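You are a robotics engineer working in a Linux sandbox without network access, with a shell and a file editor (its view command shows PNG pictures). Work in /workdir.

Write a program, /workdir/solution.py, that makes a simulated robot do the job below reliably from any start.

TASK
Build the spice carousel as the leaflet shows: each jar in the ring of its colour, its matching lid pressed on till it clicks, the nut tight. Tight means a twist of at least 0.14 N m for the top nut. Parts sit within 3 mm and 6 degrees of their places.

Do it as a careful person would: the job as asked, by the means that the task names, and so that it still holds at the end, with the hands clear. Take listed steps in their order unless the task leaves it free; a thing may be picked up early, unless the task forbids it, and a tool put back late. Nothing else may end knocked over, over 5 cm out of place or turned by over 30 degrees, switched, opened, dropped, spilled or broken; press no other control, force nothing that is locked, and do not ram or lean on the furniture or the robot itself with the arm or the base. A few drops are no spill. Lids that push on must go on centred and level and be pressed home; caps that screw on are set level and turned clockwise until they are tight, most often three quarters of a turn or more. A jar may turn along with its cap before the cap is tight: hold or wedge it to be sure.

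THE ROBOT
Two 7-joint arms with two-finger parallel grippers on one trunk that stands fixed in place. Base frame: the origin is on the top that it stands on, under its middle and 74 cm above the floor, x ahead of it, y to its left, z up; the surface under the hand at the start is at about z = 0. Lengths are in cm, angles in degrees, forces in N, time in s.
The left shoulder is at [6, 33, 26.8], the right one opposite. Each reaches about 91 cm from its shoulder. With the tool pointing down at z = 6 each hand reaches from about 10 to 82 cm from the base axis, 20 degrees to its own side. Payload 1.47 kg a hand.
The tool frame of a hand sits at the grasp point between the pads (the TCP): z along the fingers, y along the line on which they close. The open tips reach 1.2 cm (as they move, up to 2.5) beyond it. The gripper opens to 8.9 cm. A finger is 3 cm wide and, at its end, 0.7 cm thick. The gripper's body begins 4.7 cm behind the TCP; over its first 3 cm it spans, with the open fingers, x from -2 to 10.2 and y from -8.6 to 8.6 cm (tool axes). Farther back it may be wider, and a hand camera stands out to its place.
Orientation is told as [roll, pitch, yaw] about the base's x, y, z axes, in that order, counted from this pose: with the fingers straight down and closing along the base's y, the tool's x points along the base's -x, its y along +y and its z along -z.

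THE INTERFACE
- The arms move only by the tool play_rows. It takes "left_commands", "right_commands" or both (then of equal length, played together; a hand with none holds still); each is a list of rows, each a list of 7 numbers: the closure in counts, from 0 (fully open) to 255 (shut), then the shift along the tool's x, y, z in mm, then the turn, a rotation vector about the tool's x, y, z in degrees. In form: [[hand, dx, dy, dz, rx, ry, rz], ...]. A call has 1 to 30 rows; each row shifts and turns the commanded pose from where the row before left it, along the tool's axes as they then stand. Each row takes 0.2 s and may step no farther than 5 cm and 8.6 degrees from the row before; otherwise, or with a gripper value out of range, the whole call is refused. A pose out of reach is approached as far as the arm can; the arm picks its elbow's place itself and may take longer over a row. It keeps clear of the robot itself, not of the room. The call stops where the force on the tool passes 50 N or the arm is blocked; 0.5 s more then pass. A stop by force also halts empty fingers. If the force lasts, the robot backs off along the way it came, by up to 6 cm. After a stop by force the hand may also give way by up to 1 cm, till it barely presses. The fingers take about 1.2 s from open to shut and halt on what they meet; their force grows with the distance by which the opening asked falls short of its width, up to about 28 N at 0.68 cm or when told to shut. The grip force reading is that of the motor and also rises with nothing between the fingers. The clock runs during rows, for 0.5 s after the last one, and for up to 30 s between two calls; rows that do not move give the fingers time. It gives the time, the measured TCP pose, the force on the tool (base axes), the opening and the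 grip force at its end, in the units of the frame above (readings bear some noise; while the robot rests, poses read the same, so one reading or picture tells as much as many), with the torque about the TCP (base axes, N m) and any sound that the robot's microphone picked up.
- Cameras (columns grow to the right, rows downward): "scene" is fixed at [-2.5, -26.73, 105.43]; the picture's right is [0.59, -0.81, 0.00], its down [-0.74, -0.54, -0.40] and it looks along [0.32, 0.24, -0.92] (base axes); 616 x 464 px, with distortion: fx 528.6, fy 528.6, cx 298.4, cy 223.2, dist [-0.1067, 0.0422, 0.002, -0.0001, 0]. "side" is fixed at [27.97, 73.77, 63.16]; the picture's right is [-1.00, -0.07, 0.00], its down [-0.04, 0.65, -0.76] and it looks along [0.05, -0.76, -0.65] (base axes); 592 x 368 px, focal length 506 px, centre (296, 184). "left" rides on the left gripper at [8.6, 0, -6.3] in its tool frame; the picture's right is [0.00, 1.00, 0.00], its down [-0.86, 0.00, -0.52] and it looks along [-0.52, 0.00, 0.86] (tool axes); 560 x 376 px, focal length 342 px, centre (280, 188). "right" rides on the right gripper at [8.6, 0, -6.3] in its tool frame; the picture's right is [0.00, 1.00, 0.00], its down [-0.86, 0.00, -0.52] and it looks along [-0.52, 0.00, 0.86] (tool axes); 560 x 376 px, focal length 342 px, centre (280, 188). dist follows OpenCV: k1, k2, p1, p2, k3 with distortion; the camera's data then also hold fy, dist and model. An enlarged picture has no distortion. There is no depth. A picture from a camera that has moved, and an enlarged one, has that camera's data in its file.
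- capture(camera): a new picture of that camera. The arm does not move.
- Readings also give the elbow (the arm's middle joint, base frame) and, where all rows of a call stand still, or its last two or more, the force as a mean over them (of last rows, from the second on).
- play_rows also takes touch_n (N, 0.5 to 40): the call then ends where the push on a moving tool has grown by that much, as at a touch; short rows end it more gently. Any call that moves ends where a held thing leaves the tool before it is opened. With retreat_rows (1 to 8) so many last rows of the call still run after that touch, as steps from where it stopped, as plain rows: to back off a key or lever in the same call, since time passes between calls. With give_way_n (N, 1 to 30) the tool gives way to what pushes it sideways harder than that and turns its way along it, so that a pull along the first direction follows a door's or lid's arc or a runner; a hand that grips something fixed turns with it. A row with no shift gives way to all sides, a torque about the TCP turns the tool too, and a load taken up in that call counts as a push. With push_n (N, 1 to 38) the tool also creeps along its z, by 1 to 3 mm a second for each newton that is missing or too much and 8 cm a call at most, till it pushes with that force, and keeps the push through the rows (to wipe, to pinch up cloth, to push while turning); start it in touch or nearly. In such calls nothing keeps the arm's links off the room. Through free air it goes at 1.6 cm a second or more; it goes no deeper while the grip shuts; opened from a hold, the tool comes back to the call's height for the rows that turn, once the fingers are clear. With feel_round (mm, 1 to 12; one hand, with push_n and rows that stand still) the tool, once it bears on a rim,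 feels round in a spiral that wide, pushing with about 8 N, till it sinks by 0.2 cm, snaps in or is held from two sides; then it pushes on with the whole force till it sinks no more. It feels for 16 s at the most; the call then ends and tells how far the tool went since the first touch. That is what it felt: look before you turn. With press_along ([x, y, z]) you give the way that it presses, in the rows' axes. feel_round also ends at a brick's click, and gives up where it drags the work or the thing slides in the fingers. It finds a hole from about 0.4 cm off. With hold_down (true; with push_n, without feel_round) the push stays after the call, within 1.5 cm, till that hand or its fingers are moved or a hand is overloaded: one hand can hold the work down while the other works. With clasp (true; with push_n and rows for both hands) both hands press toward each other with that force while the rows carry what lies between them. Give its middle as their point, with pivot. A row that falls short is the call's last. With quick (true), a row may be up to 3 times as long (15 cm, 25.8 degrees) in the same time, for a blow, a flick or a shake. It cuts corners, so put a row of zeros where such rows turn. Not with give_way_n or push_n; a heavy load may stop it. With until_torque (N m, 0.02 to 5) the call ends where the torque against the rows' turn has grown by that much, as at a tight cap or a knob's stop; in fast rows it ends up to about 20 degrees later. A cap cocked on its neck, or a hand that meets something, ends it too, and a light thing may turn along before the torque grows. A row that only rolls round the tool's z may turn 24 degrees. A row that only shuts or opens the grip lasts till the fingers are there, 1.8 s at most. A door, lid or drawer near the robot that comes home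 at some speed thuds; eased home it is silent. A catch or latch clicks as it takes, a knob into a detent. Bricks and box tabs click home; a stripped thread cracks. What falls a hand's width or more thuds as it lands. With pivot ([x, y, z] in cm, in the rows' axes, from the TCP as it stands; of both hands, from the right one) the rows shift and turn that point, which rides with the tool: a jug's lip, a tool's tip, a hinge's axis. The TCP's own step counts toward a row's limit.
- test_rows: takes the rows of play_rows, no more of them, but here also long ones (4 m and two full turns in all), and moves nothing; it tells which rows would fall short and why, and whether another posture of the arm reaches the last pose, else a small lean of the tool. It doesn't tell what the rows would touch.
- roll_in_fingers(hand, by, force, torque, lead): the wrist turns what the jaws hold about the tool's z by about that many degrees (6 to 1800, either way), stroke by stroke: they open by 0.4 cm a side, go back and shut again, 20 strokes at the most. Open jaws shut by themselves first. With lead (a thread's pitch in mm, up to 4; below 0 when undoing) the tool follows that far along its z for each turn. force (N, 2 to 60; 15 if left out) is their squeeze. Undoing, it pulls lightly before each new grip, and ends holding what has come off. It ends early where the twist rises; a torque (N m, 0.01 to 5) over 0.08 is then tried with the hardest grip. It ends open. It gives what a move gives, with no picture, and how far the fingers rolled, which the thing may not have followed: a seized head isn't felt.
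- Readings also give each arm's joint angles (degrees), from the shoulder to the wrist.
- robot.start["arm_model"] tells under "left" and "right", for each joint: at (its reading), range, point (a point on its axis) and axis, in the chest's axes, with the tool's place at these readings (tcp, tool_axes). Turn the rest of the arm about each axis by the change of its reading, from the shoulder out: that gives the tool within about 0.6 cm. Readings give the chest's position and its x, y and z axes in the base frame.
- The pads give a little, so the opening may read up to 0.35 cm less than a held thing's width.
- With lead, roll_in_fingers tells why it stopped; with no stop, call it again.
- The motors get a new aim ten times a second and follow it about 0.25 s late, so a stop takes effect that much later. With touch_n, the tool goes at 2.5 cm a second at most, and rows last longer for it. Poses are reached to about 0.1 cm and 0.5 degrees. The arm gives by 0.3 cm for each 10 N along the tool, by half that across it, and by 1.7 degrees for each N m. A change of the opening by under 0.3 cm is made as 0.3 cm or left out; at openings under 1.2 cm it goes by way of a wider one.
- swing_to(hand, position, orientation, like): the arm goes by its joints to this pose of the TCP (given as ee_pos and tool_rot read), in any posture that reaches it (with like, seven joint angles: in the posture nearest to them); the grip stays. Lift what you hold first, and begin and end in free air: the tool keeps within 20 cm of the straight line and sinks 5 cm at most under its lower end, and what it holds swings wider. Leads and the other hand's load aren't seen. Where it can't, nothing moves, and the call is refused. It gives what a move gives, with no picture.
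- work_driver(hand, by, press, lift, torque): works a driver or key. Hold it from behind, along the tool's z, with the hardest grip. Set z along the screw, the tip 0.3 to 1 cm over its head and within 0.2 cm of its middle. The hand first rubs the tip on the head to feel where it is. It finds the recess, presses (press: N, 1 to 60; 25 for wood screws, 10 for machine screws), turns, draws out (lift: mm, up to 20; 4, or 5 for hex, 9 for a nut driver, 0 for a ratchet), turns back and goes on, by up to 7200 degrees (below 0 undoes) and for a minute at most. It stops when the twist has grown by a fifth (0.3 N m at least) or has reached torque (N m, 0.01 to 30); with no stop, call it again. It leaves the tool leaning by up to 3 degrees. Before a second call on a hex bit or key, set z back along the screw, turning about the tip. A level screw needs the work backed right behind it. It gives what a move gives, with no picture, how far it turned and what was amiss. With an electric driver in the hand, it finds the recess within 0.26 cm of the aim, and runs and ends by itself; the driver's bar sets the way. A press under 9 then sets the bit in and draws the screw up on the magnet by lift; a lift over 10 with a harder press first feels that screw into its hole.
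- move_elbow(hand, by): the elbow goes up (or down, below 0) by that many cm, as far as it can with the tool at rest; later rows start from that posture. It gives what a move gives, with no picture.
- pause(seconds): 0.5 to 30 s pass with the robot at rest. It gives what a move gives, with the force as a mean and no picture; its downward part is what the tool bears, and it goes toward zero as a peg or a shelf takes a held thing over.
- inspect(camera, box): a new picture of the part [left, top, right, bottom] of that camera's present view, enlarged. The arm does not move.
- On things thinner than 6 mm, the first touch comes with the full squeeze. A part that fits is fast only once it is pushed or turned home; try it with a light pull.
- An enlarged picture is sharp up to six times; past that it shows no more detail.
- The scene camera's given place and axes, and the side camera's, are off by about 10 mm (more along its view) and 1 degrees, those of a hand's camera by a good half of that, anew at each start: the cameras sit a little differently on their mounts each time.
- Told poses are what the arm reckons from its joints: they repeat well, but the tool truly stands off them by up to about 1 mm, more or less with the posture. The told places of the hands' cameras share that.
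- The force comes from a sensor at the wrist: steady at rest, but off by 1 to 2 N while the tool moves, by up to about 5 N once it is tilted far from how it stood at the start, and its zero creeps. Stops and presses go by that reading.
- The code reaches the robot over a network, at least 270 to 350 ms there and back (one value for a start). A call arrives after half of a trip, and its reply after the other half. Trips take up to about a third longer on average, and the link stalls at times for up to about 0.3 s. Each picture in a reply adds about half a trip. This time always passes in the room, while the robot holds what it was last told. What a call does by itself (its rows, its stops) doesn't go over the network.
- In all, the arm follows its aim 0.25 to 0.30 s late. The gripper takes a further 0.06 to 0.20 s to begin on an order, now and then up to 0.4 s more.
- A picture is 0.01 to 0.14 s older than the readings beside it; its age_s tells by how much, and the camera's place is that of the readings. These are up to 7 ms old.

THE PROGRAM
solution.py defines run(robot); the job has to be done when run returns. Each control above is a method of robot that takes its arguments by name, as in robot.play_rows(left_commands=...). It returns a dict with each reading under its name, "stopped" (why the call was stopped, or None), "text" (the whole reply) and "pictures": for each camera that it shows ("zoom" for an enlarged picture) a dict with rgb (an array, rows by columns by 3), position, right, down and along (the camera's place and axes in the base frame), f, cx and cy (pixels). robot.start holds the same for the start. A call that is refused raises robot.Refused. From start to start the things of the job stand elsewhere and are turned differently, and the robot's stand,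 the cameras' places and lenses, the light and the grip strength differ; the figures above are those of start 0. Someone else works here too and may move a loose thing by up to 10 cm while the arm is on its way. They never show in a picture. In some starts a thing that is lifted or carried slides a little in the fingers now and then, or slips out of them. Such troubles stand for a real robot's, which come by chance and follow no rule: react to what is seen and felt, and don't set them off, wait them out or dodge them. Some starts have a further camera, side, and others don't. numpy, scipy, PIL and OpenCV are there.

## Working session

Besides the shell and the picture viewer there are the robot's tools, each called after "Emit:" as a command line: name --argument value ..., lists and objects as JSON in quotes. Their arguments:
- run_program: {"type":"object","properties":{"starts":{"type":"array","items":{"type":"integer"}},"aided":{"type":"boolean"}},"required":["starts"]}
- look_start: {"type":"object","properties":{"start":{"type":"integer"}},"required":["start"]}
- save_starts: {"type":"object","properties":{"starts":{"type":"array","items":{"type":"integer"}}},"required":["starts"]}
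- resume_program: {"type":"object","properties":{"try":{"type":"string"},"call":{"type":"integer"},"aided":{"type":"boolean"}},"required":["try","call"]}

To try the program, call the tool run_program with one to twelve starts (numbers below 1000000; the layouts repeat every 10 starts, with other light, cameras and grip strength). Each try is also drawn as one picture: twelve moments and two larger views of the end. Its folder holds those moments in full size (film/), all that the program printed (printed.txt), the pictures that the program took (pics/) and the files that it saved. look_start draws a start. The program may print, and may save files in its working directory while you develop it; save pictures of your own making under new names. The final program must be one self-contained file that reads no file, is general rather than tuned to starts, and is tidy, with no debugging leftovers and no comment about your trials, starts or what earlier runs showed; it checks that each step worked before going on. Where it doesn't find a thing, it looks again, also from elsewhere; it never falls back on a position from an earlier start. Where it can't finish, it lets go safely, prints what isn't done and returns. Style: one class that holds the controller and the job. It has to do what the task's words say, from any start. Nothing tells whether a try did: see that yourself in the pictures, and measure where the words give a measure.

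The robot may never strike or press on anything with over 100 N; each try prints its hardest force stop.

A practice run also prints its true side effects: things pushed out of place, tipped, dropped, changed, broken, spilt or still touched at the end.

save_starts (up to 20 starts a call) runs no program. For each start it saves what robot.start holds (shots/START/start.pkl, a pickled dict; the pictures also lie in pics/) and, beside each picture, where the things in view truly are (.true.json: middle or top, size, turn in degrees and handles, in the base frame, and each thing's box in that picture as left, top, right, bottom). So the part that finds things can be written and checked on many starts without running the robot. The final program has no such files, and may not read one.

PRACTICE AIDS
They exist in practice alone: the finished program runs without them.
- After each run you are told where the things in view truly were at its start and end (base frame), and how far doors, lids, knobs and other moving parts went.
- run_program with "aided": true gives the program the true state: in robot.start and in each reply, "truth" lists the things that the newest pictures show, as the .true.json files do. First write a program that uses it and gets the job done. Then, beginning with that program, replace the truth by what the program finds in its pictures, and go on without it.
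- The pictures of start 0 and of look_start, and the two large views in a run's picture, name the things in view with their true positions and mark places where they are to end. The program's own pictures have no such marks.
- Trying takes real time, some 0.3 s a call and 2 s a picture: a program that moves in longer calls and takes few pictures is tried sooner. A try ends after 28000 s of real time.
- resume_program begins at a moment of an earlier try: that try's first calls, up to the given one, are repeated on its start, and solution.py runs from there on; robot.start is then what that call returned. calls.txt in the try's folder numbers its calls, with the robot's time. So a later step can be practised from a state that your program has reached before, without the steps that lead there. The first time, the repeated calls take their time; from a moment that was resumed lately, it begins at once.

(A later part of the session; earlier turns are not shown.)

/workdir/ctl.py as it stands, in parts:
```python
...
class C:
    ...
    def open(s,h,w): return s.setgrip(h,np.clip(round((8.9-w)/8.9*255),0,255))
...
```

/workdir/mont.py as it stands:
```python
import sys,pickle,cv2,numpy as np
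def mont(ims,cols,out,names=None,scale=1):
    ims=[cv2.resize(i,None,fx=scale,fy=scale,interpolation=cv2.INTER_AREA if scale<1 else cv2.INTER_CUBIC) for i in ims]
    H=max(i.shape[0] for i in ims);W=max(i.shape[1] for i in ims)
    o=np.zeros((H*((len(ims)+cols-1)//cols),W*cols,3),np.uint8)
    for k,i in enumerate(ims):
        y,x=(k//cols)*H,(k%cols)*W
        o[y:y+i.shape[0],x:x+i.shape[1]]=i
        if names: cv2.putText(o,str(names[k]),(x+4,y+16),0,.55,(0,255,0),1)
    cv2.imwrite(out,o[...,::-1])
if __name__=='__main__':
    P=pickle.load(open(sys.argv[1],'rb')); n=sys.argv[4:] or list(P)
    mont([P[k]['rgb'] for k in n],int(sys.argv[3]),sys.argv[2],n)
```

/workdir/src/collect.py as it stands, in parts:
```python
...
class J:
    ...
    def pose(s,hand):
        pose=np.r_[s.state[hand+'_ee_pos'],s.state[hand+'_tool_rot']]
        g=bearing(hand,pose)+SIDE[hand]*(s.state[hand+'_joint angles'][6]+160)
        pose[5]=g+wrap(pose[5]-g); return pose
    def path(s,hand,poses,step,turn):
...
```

View /workdir/view/a.png

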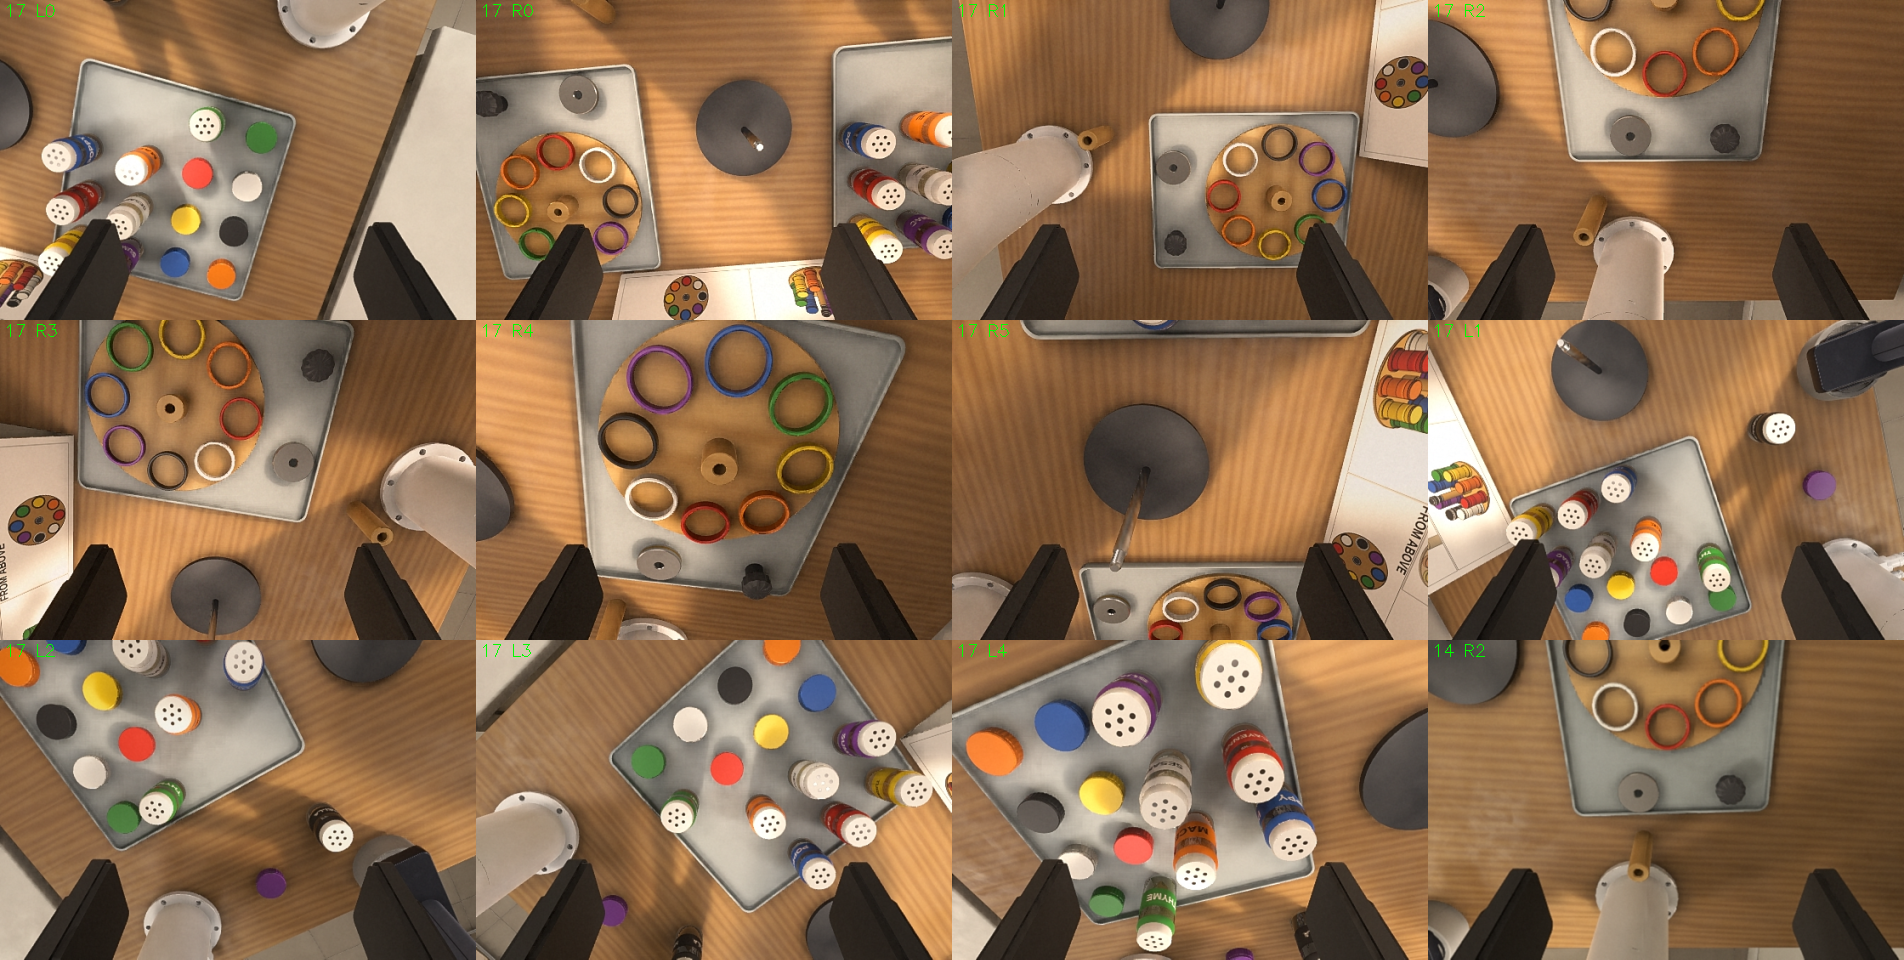

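```bash
cd /workdir; python3 - <<'E'
import pickle
from mont import mont
A=pickle.load(open('runs/004_start0/pics.pkl','rb'));B=pickle.load(open('runs/009_start0/pics.pkl','rb'));C=pickle.load(open('runs/003_start0/pics.pkl','rb'));D=pickle.load(open('runs/011_start0/pics.pkl','rb'));E=pickle.load(open('runs/007_start0/pics.pkl','rb'))
ims=[A['jar0'],B['jz'],B['j0'],B['lz'],B['l0'],D['z'],A['nut0'],A['nut2'],E['nut'],A['wa1'],A['sl1'],A['ringw2']]
mont([i['rgb'] for i in ims],4,'view/a.png',None,.85)
E
```

```text
(no output)
```

View /workdir/view/a.png

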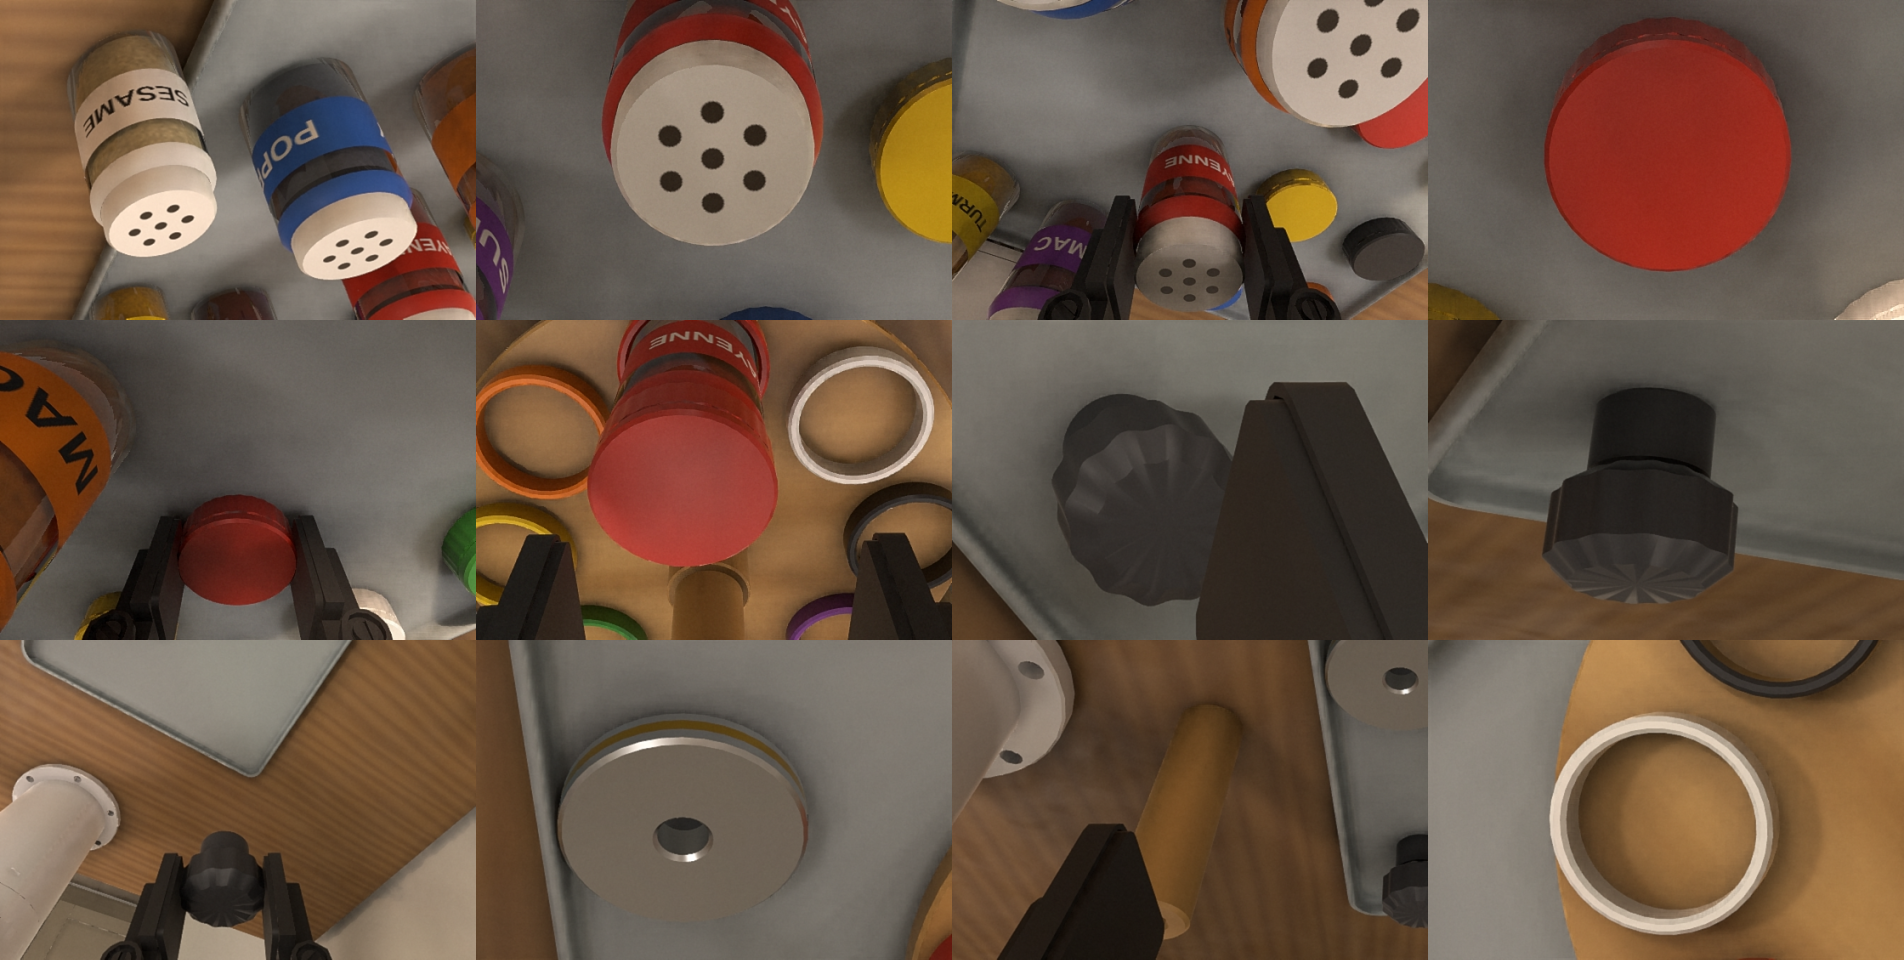

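```bash
cd /workdir && cat > src/vis.py <<'E'
from types import SimpleNamespace as Record
import cv2
import numpy as np
from scipy.ndimage import maximum_filter
from scipy.optimize import linear_sum_assignment
from scipy.signal import fftconvolve
from scipy.spatial.transform import Rotation

UP = np.array([0., 0., 1.])
LENS, GAZE = np.array([8.6, 0., -6.3]), np.array([-.516, 0., .857])
PITCH = 8.3
SHAPES = {
    'foot': Record(solids=[(7., 0., 1.14), (.5, 1.8, 15.3), (.4, 15.3, 16.7)], rims=[(7., 1.14, 0), (7., 0., 1)], face=(7., 1.14)),
    'washer': Record(solids=[(2.7, 0., 1.)], rims=[(2.69, .96, -1), (.6, .98, 0), (2.7, 0., 1)], face=(2.69, .96)),
    'turntable': Record(solids=[(11.2, 0., .8), (1.6, .8, 4.)], rims=[(11.2, .8, -1), (1.6, 3.93, 0), (.6, 4., 0)], face=(2.42, 1.8)),
    'ring': Record(solids=[], rims=[(2.61, 1.8, -1), (2.56, .8, 1), (2.24, 1.8, 1), (2.3, .8, -1)]),
    'sleeve': Record(solids=[(1.3, 0., 8.45)], rims=[(1.28, 8.43, 0), (.58, 8.45, 0), (1.3, 0., 1)], face=(1.28, 8.45)),
    'nut': Record(solids=[(1.2, 0., 1.8), (1.72, 1.8, 3.2)], rims=[(1.72, 3.1, -1), (1.7, 1.9, 1), (1.2, 0., 1)], face=(1.72, 2.9)),
    'jar': Record(solids=[(2.15, 0., 5.8), (2.05, 5.8, 6.9), (1.83, 6.9, 8.05)],
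                  rims=[(1.8, 8.05, 0), (1.87, 6.93, 1), (2.1, 5.8, 1), (2.15, 4.6, 1), (2.15, 1.8, 1)], face=(1.8, 8.05)),
    'lid': Record(solids=[(2.25, 0., 1.6)], rims=[(2.23, 1.58, -1), (2.2, 1.6, 1), (2.25, 0., 1)], face=(2.23, 1.6)),
}
GRID = .1

def wrap(angle, period=360.):
    return (angle + period / 2) % period - period / 2

def unit(degrees):
    a = np.radians(degrees)
    return np.stack([np.cos(a), np.sin(a), 0 * a], -1)

def turn(vector):
    return Rotation.from_rotvec(vector, degrees=True).as_matrix()

def axes_of(pose):
    return Rotation.from_euler('xyz', pose[..., 3:], degrees=True).as_matrix() @ np.diag([-1., 1., -1.])

def tip_depth(opening):
    return np.sqrt(5.5 ** 2 - (opening / 2 - .9) ** 2) - 2.99

def project(view, points):
    q = (points - view.eye) @ view.axes
    return view.centre + view.f * q[..., :2] / np.maximum(q[..., 2:], .5)

def sample(image, pixels, border=0):
    flat = pixels.reshape(-1, 2).astype(np.float32)
    count = len(flat)
    flat = np.resize(flat, (count // 1000 + 1, 1000, 2))
    values = cv2.remap(image, flat, None, cv2.INTER_LINEAR, borderValue=border)
    return values.reshape((-1,) + image.shape[2:])[:count].reshape(pixels.shape[:-1] + image.shape[2:])

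def hidden(points, eye, cylinders):
    """Which points the upright cylinders (x, y, radius, bottom, top) hide from the eye."""
    if not len(cylinders):
        return np.zeros(len(points), bool)
    c = np.asarray(cylinders)[None]
    ray = (eye - points)[:, None]
    rise = np.where(abs(ray[..., 2]) < 1e-6, 1e-6, ray[..., 2])
    ends = np.sort([(c[..., 3] + .1 - points[:, 2:]) / rise, (c[..., 4] - .1 - points[:, 2:]) / rise], axis=0).clip(0, 1)
    off = c[..., :2] - points[:, None, :2]
    t = ((off * ray[..., :2]).sum(-1) / ((ray[..., :2] ** 2).sum(-1) + 1e-9)).clip(ends[0], ends[1])
    return ((ends[1] > ends[0]) & (np.linalg.norm(t[..., None] * ray[..., :2] - off, axis=-1) < c[..., 2] - .1)).any(1)

class Eyes:
    def __init__(self):
        self.mount = {'left': np.zeros(7), 'right': np.zeros(7)}
        self.things = []

    def make_view(self, hand, picture, pose, opening):
        u, _, vt = np.linalg.svd(np.array([picture['right'], picture['down'], picture['along']]).T)
        rgb = cv2.GaussianBlur(picture['rgb'].astype(np.float32) / 255, (0, 0), .7)
        view = Record(hand=hand, pose=pose, opening=opening, rgb=rgb, lab=cv2.cvtColor(rgb, cv2.COLOR_RGB2Lab),
                      told=(np.array(picture['position'], float), u @ vt, picture['f']),
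                      centre=np.array([picture['cx'], picture['cy']]) - .5)
        self.remount(view)
        return view

    def remount(self, view):
        place, axes, f = view.told
        mount = self.mount[view.hand]
        view.eye, view.axes, view.f = place + axes @ mount[:3], axes @ turn(mount[3:6]), f * (1 + mount[6])
        view.clear = np.zeros(view.lab.shape[:2], np.uint8)
        view.clear[3:-3, 3:-3] = 1
        half, tip = view.opening / 2, tip_depth(view.opening)
        slack = .08 if mount.any() else .7
        for side in (-1, 1):
            corners = np.array([(x, side * y, z) for x in (-1.5 - slack, 1.5 + slack) for y, z in (
                (half - slack, tip + slack), (half + 1.2 + slack, tip + slack), (half - slack, tip - 4), (half + 2.5, tip - 4.5))])
            pixels = project(view, view.pose[:3] + corners @ axes_of(view.pose).T)
            cv2.fillConvexPoly(view.clear, cv2.convexHull(pixels.round().astype(np.int32)), 0)

    @staticmethod
    def flatten(view, height, low, high):
        """The picture as a map of the level plane at that height, and where the map is valid."""
        xs, ys = np.arange(low[0], high[0], GRID), np.arange(low[1], high[1], GRID)
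        pixels = project(view, np.stack(np.broadcast_arrays(xs[:, None], ys[None], height), -1)).astype(np.float32)
        blur = GRID * view.f / max(abs(view.eye[2] - height), 5) / 2
        lab = cv2.GaussianBlur(view.lab, (0, 0), blur) if blur > .7 else view.lab
        return cv2.remap(lab, pixels, None, cv2.INTER_LINEAR), cv2.remap(view.clear, pixels, None, cv2.INTER_NEAREST) > 0

    def detect(self, view, kind, low=(3, -62), high=(56, 50), floor=.3):
        radius, top = SHAPES[kind].face
        lab, valid = self.flatten(view, floor + top, low, high)
        valid = cv2.erode(valid.astype(np.uint8), np.ones((3, 3))).astype(np.float32)
        dx, dy = (cv2.Sobel(lab, -1, a, 1 - a, scale=1 / 8) for a in (0, 1))
        field = ((dx + 1j * dy) ** 2).sum(-1) / ((dx ** 2 + dy ** 2).sum(-1) + 1.) * valid

        def around(image, r, order=0, width=.08):
            t = np.arange(-int(r / GRID) - 4, int(r / GRID) + 5) * GRID
            z = t[:, None] + 1j * t[None]
            kernel = np.exp(-.5 * ((abs(z) - r) / width) ** 2)
            return fftconvolve(image, (kernel / kernel.sum() * np.exp(-1j * order * np.angle(z))).astype(np.complex64), 'same')

        def circle(r, width=.08):
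            return around(field, r, 2, width).real / np.maximum(around(valid, r).real, .75)

        score, angle = circle(radius, .15 if kind in ('turntable', 'foot', 'nut') else .08), None
        if kind == 'turntable':
            pattern = around(np.maximum(score - .2, 0), PITCH, 8, .15)
            score, angle = abs(pattern) * 12, np.degrees(np.angle(pattern)) / 8
        elif kind in ('washer', 'sleeve'):
            score = np.sqrt(score.clip(0) * circle(.58).clip(0))
        found = []
        for i, j in np.argwhere((score == maximum_filter(score, 21)) & (score > .3)):
            near = score[max(i - 1, 0):i + 2, max(j - 1, 0):j + 2]
            if near.shape == (3, 3):
                shift = [(a - c) / (2 * (a - 2 * b + c) - 1e-9) for a, b, c in (near[:, 1], near[1])]
                found.append(Record(kind=kind, view=view, score=float(score[i, j]), yaw=0. if angle is None else angle[i, j],
                                    pos=np.r_[np.add(low, GRID * (np.array([i, j]) + shift)), floor]))
        return sorted(found, key=lambda f: -f.score)
E
cat > t1.py <<'E'
import sys,pickle,time; sys.path.insert(0,'src')
from vis import *
from mont import mont
np.set_printoptions(suppress=True,linewidth=170,precision=2)
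def kind_of(n):
    for k in ('lid','jar','foot','washer','turntable','sleeve','nut'):
        if k in n: return k
def load(s):
    P=pickle.load(open('runs/012_start%d/pics.pkl'%s,'rb')); T={}
    for p in P:
        for t in p['truth']: T[t['name']]=np.r_[t['centre'][:2],t['foot_top_z'][0]]
    return P,T
if __name__=='__main__':
  S={k:([],[]) for k in SHAPES if k!='ring'}
  for s in (2,13,6,17,5,14):
    P,T=load(s); e=Eyes(); t0=time.time()
    for p in P:
        v=e.make_view(p['hand'],p,p['pose'],p['opening'])
        for k in S:
            for f in e.detect(v,k):
                d=min([np.linalg.norm(f.pos[:2]-x[:2]) for n,x in T.items() if kind_of(n)==k]+[99])
                S[k][int(d>2)].append(f.score)
    print(s,len(T),time.time()-t0)
  for k,(a,b) in S.items():
    print(k,'true',np.histogram(a,np.arange(.3,1.11,.1))[0],max(a),'false',np.histogram(b,np.arange(.3,1.11,.1))[0])
E
python3 t1.py
```

```text
2 16 8.652857542037964
13 16 8.31311583518982
6 16 7.951316833496094
17 16 7.833124160766602
5 16 7.937924861907959
14 16 8.152483701705933
foot true [ 6  6  4  6 15  8  0  0] 0.866730272769928 false [206  30   2   0   0   0   0   0]
washer true [ 1  0  2  5  9 11  4  0] 0.9563457369804382 false [245 288  33   2   0   0   0   0]
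turntable true [0 1 2 1 3 0 2 4] 1.988537311553955 false [373 487  71   0   0   0   0   0]
sleeve true [ 0  0  0  1  1 11  4  0] 0.9100988507270813 false [614 200  75  46  13  10   0   0]
nut true [ 4  7 12  5  0  0  0  0] 0.6544356942176819 false [585 412 146  58  94  98   3   0]
jar true [  8   8  16  10  16  54 104   0] 0.9774870872497559 false [544 201  80  59  32  50 306   0]
lid true [ 0  3  1  6  5  1 69  0] 0.9897066354751587 false [502 210  93  59  59  76 345   0]
```

```bash
cd /workdir && python3 - <<'E'
import re
s=open('src/vis.py').read()
s=s.replace("""                found.append(Record(kind=kind, view=view, score=float(score[i, j]), yaw=0. if angle is None else angle[i, j],
""","""                spokes = unit(np.arange(0, 360, 15))[:, 1::-1] / GRID
                face = np.median(sample(lab, [j, i] + .76 * radius * spokes), axis=0)
                busy = abs(sample(abs(field), [j, i] + np.array([.25, .4, .55])[:, None, None] * radius * spokes)).mean()
                found.append(Record(feat=np.r_[face[0],np.hypot(*face[1:])/(face[0]+10),busy,face[0]-sample(lab,[j,i]+.3*spokes)[:,0].mean()],kind=kind, view=view, score=float(score[i, j]), yaw=0. if angle is None else angle[i, j],
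""")
open('src/vis.py','w').write(s)
E
cat > t2.py <<'E'
from t1 import *
S={k:[] for k in SHAPES if k not in('ring','turntable')}
for s in (2,13,6,17,5,14):
    P,T=load(s); e=Eyes()
    for p in P:
        v=e.make_view(p['hand'],p,p['pose'],p['opening'])
        for k in S:
            for f in e.detect(v,k):
                d=min([np.linalg.norm(f.pos[:2]-x[:2]) for n,x in T.items() if kind_of(n)==k]+[99])
                if d<1.5 and f.score>.4: S[k].append(np.r_[f.score,f.feat])
for k,a in S.items():
    print(k,len(a)); print(np.percentile(a,[0,3,10,50,90,97,100],axis=0).T)
E
python3 t2.py
```

```text
foot 38
[[  0.43   0.43   0.47   0.74   0.84   0.86   0.87]
 [  0.     0.     0.    27.74  36.62  37.64  40.85]
 [  0.     0.     0.     0.07   0.13   0.14   0.15]
 [  0.01   0.02   0.03   0.14   0.23   0.25   0.27]
 [-23.13  -6.45   0.     9.21  15.33  18.98  19.98]]
washer 31
[[ 0.52  0.56  0.69  0.79  0.9   0.95  0.96]
 [41.25 41.62 42.13 47.46 58.61 62.99 79.1 ]
 [ 0.01  0.03  0.07  0.15  0.2   0.21  0.23]
 [ 0.22  0.28  0.35  0.39  0.44  0.46  0.49]
 [19.65 21.67 24.12 31.21 41.03 52.33 67.17]]
sleeve 17
[[ 0.63  0.68  0.77  0.87  0.91  0.91  0.91]
 [35.32 35.83 40.58 49.99 56.26 57.47 57.61]
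 [ 0.53  0.53  0.54  0.58  0.63  0.63  0.63]
 [ 0.56  0.62  0.8   0.93  0.96  0.97  0.97]
 [26.96 28.58 31.71 38.54 43.11 44.15 44.96]]
nut 24
[[ 0.4   0.41  0.46  0.54  0.64  0.65  0.65]
 [15.98 16.18 16.81 19.47 22.11 22.42 22.58]
 [ 0.02  0.02  0.03  0.12  0.16  0.17  0.18]
 [ 0.12  0.13  0.18  0.24  0.29  0.37  0.39]
 [-4.39 -3.69 -1.91 -0.69  0.2   0.5   0.58]]
jar 189
[[  0.43   0.55   0.68   0.91   0.96   0.97   0.98]
 [  8.17  51.84  64.57  89.05  99.3   99.59  99.7 ]
 [  0.     0.     0.05   0.12   0.15   0.17   0.18]
 [  0.08   0.28   0.44   0.71   0.79   0.83   0.89]
 [-24.23  -3.11   1.59   5.08   8.12   9.92  11.58]]
lid 80
[[  0.44   0.53   0.64   0.97   0.98   0.99   0.99]
 [  7.74  27.69  36.94  61.15  86.    88.28  92.55]
 [  0.54   0.64   0.68   0.91   1.17   1.23   1.29]
 [  0.01   0.03   0.03   0.11   0.28   0.48   0.57]
 [-32.81 -22.91  -1.16  -0.2    0.36   3.9    6.74]]
```

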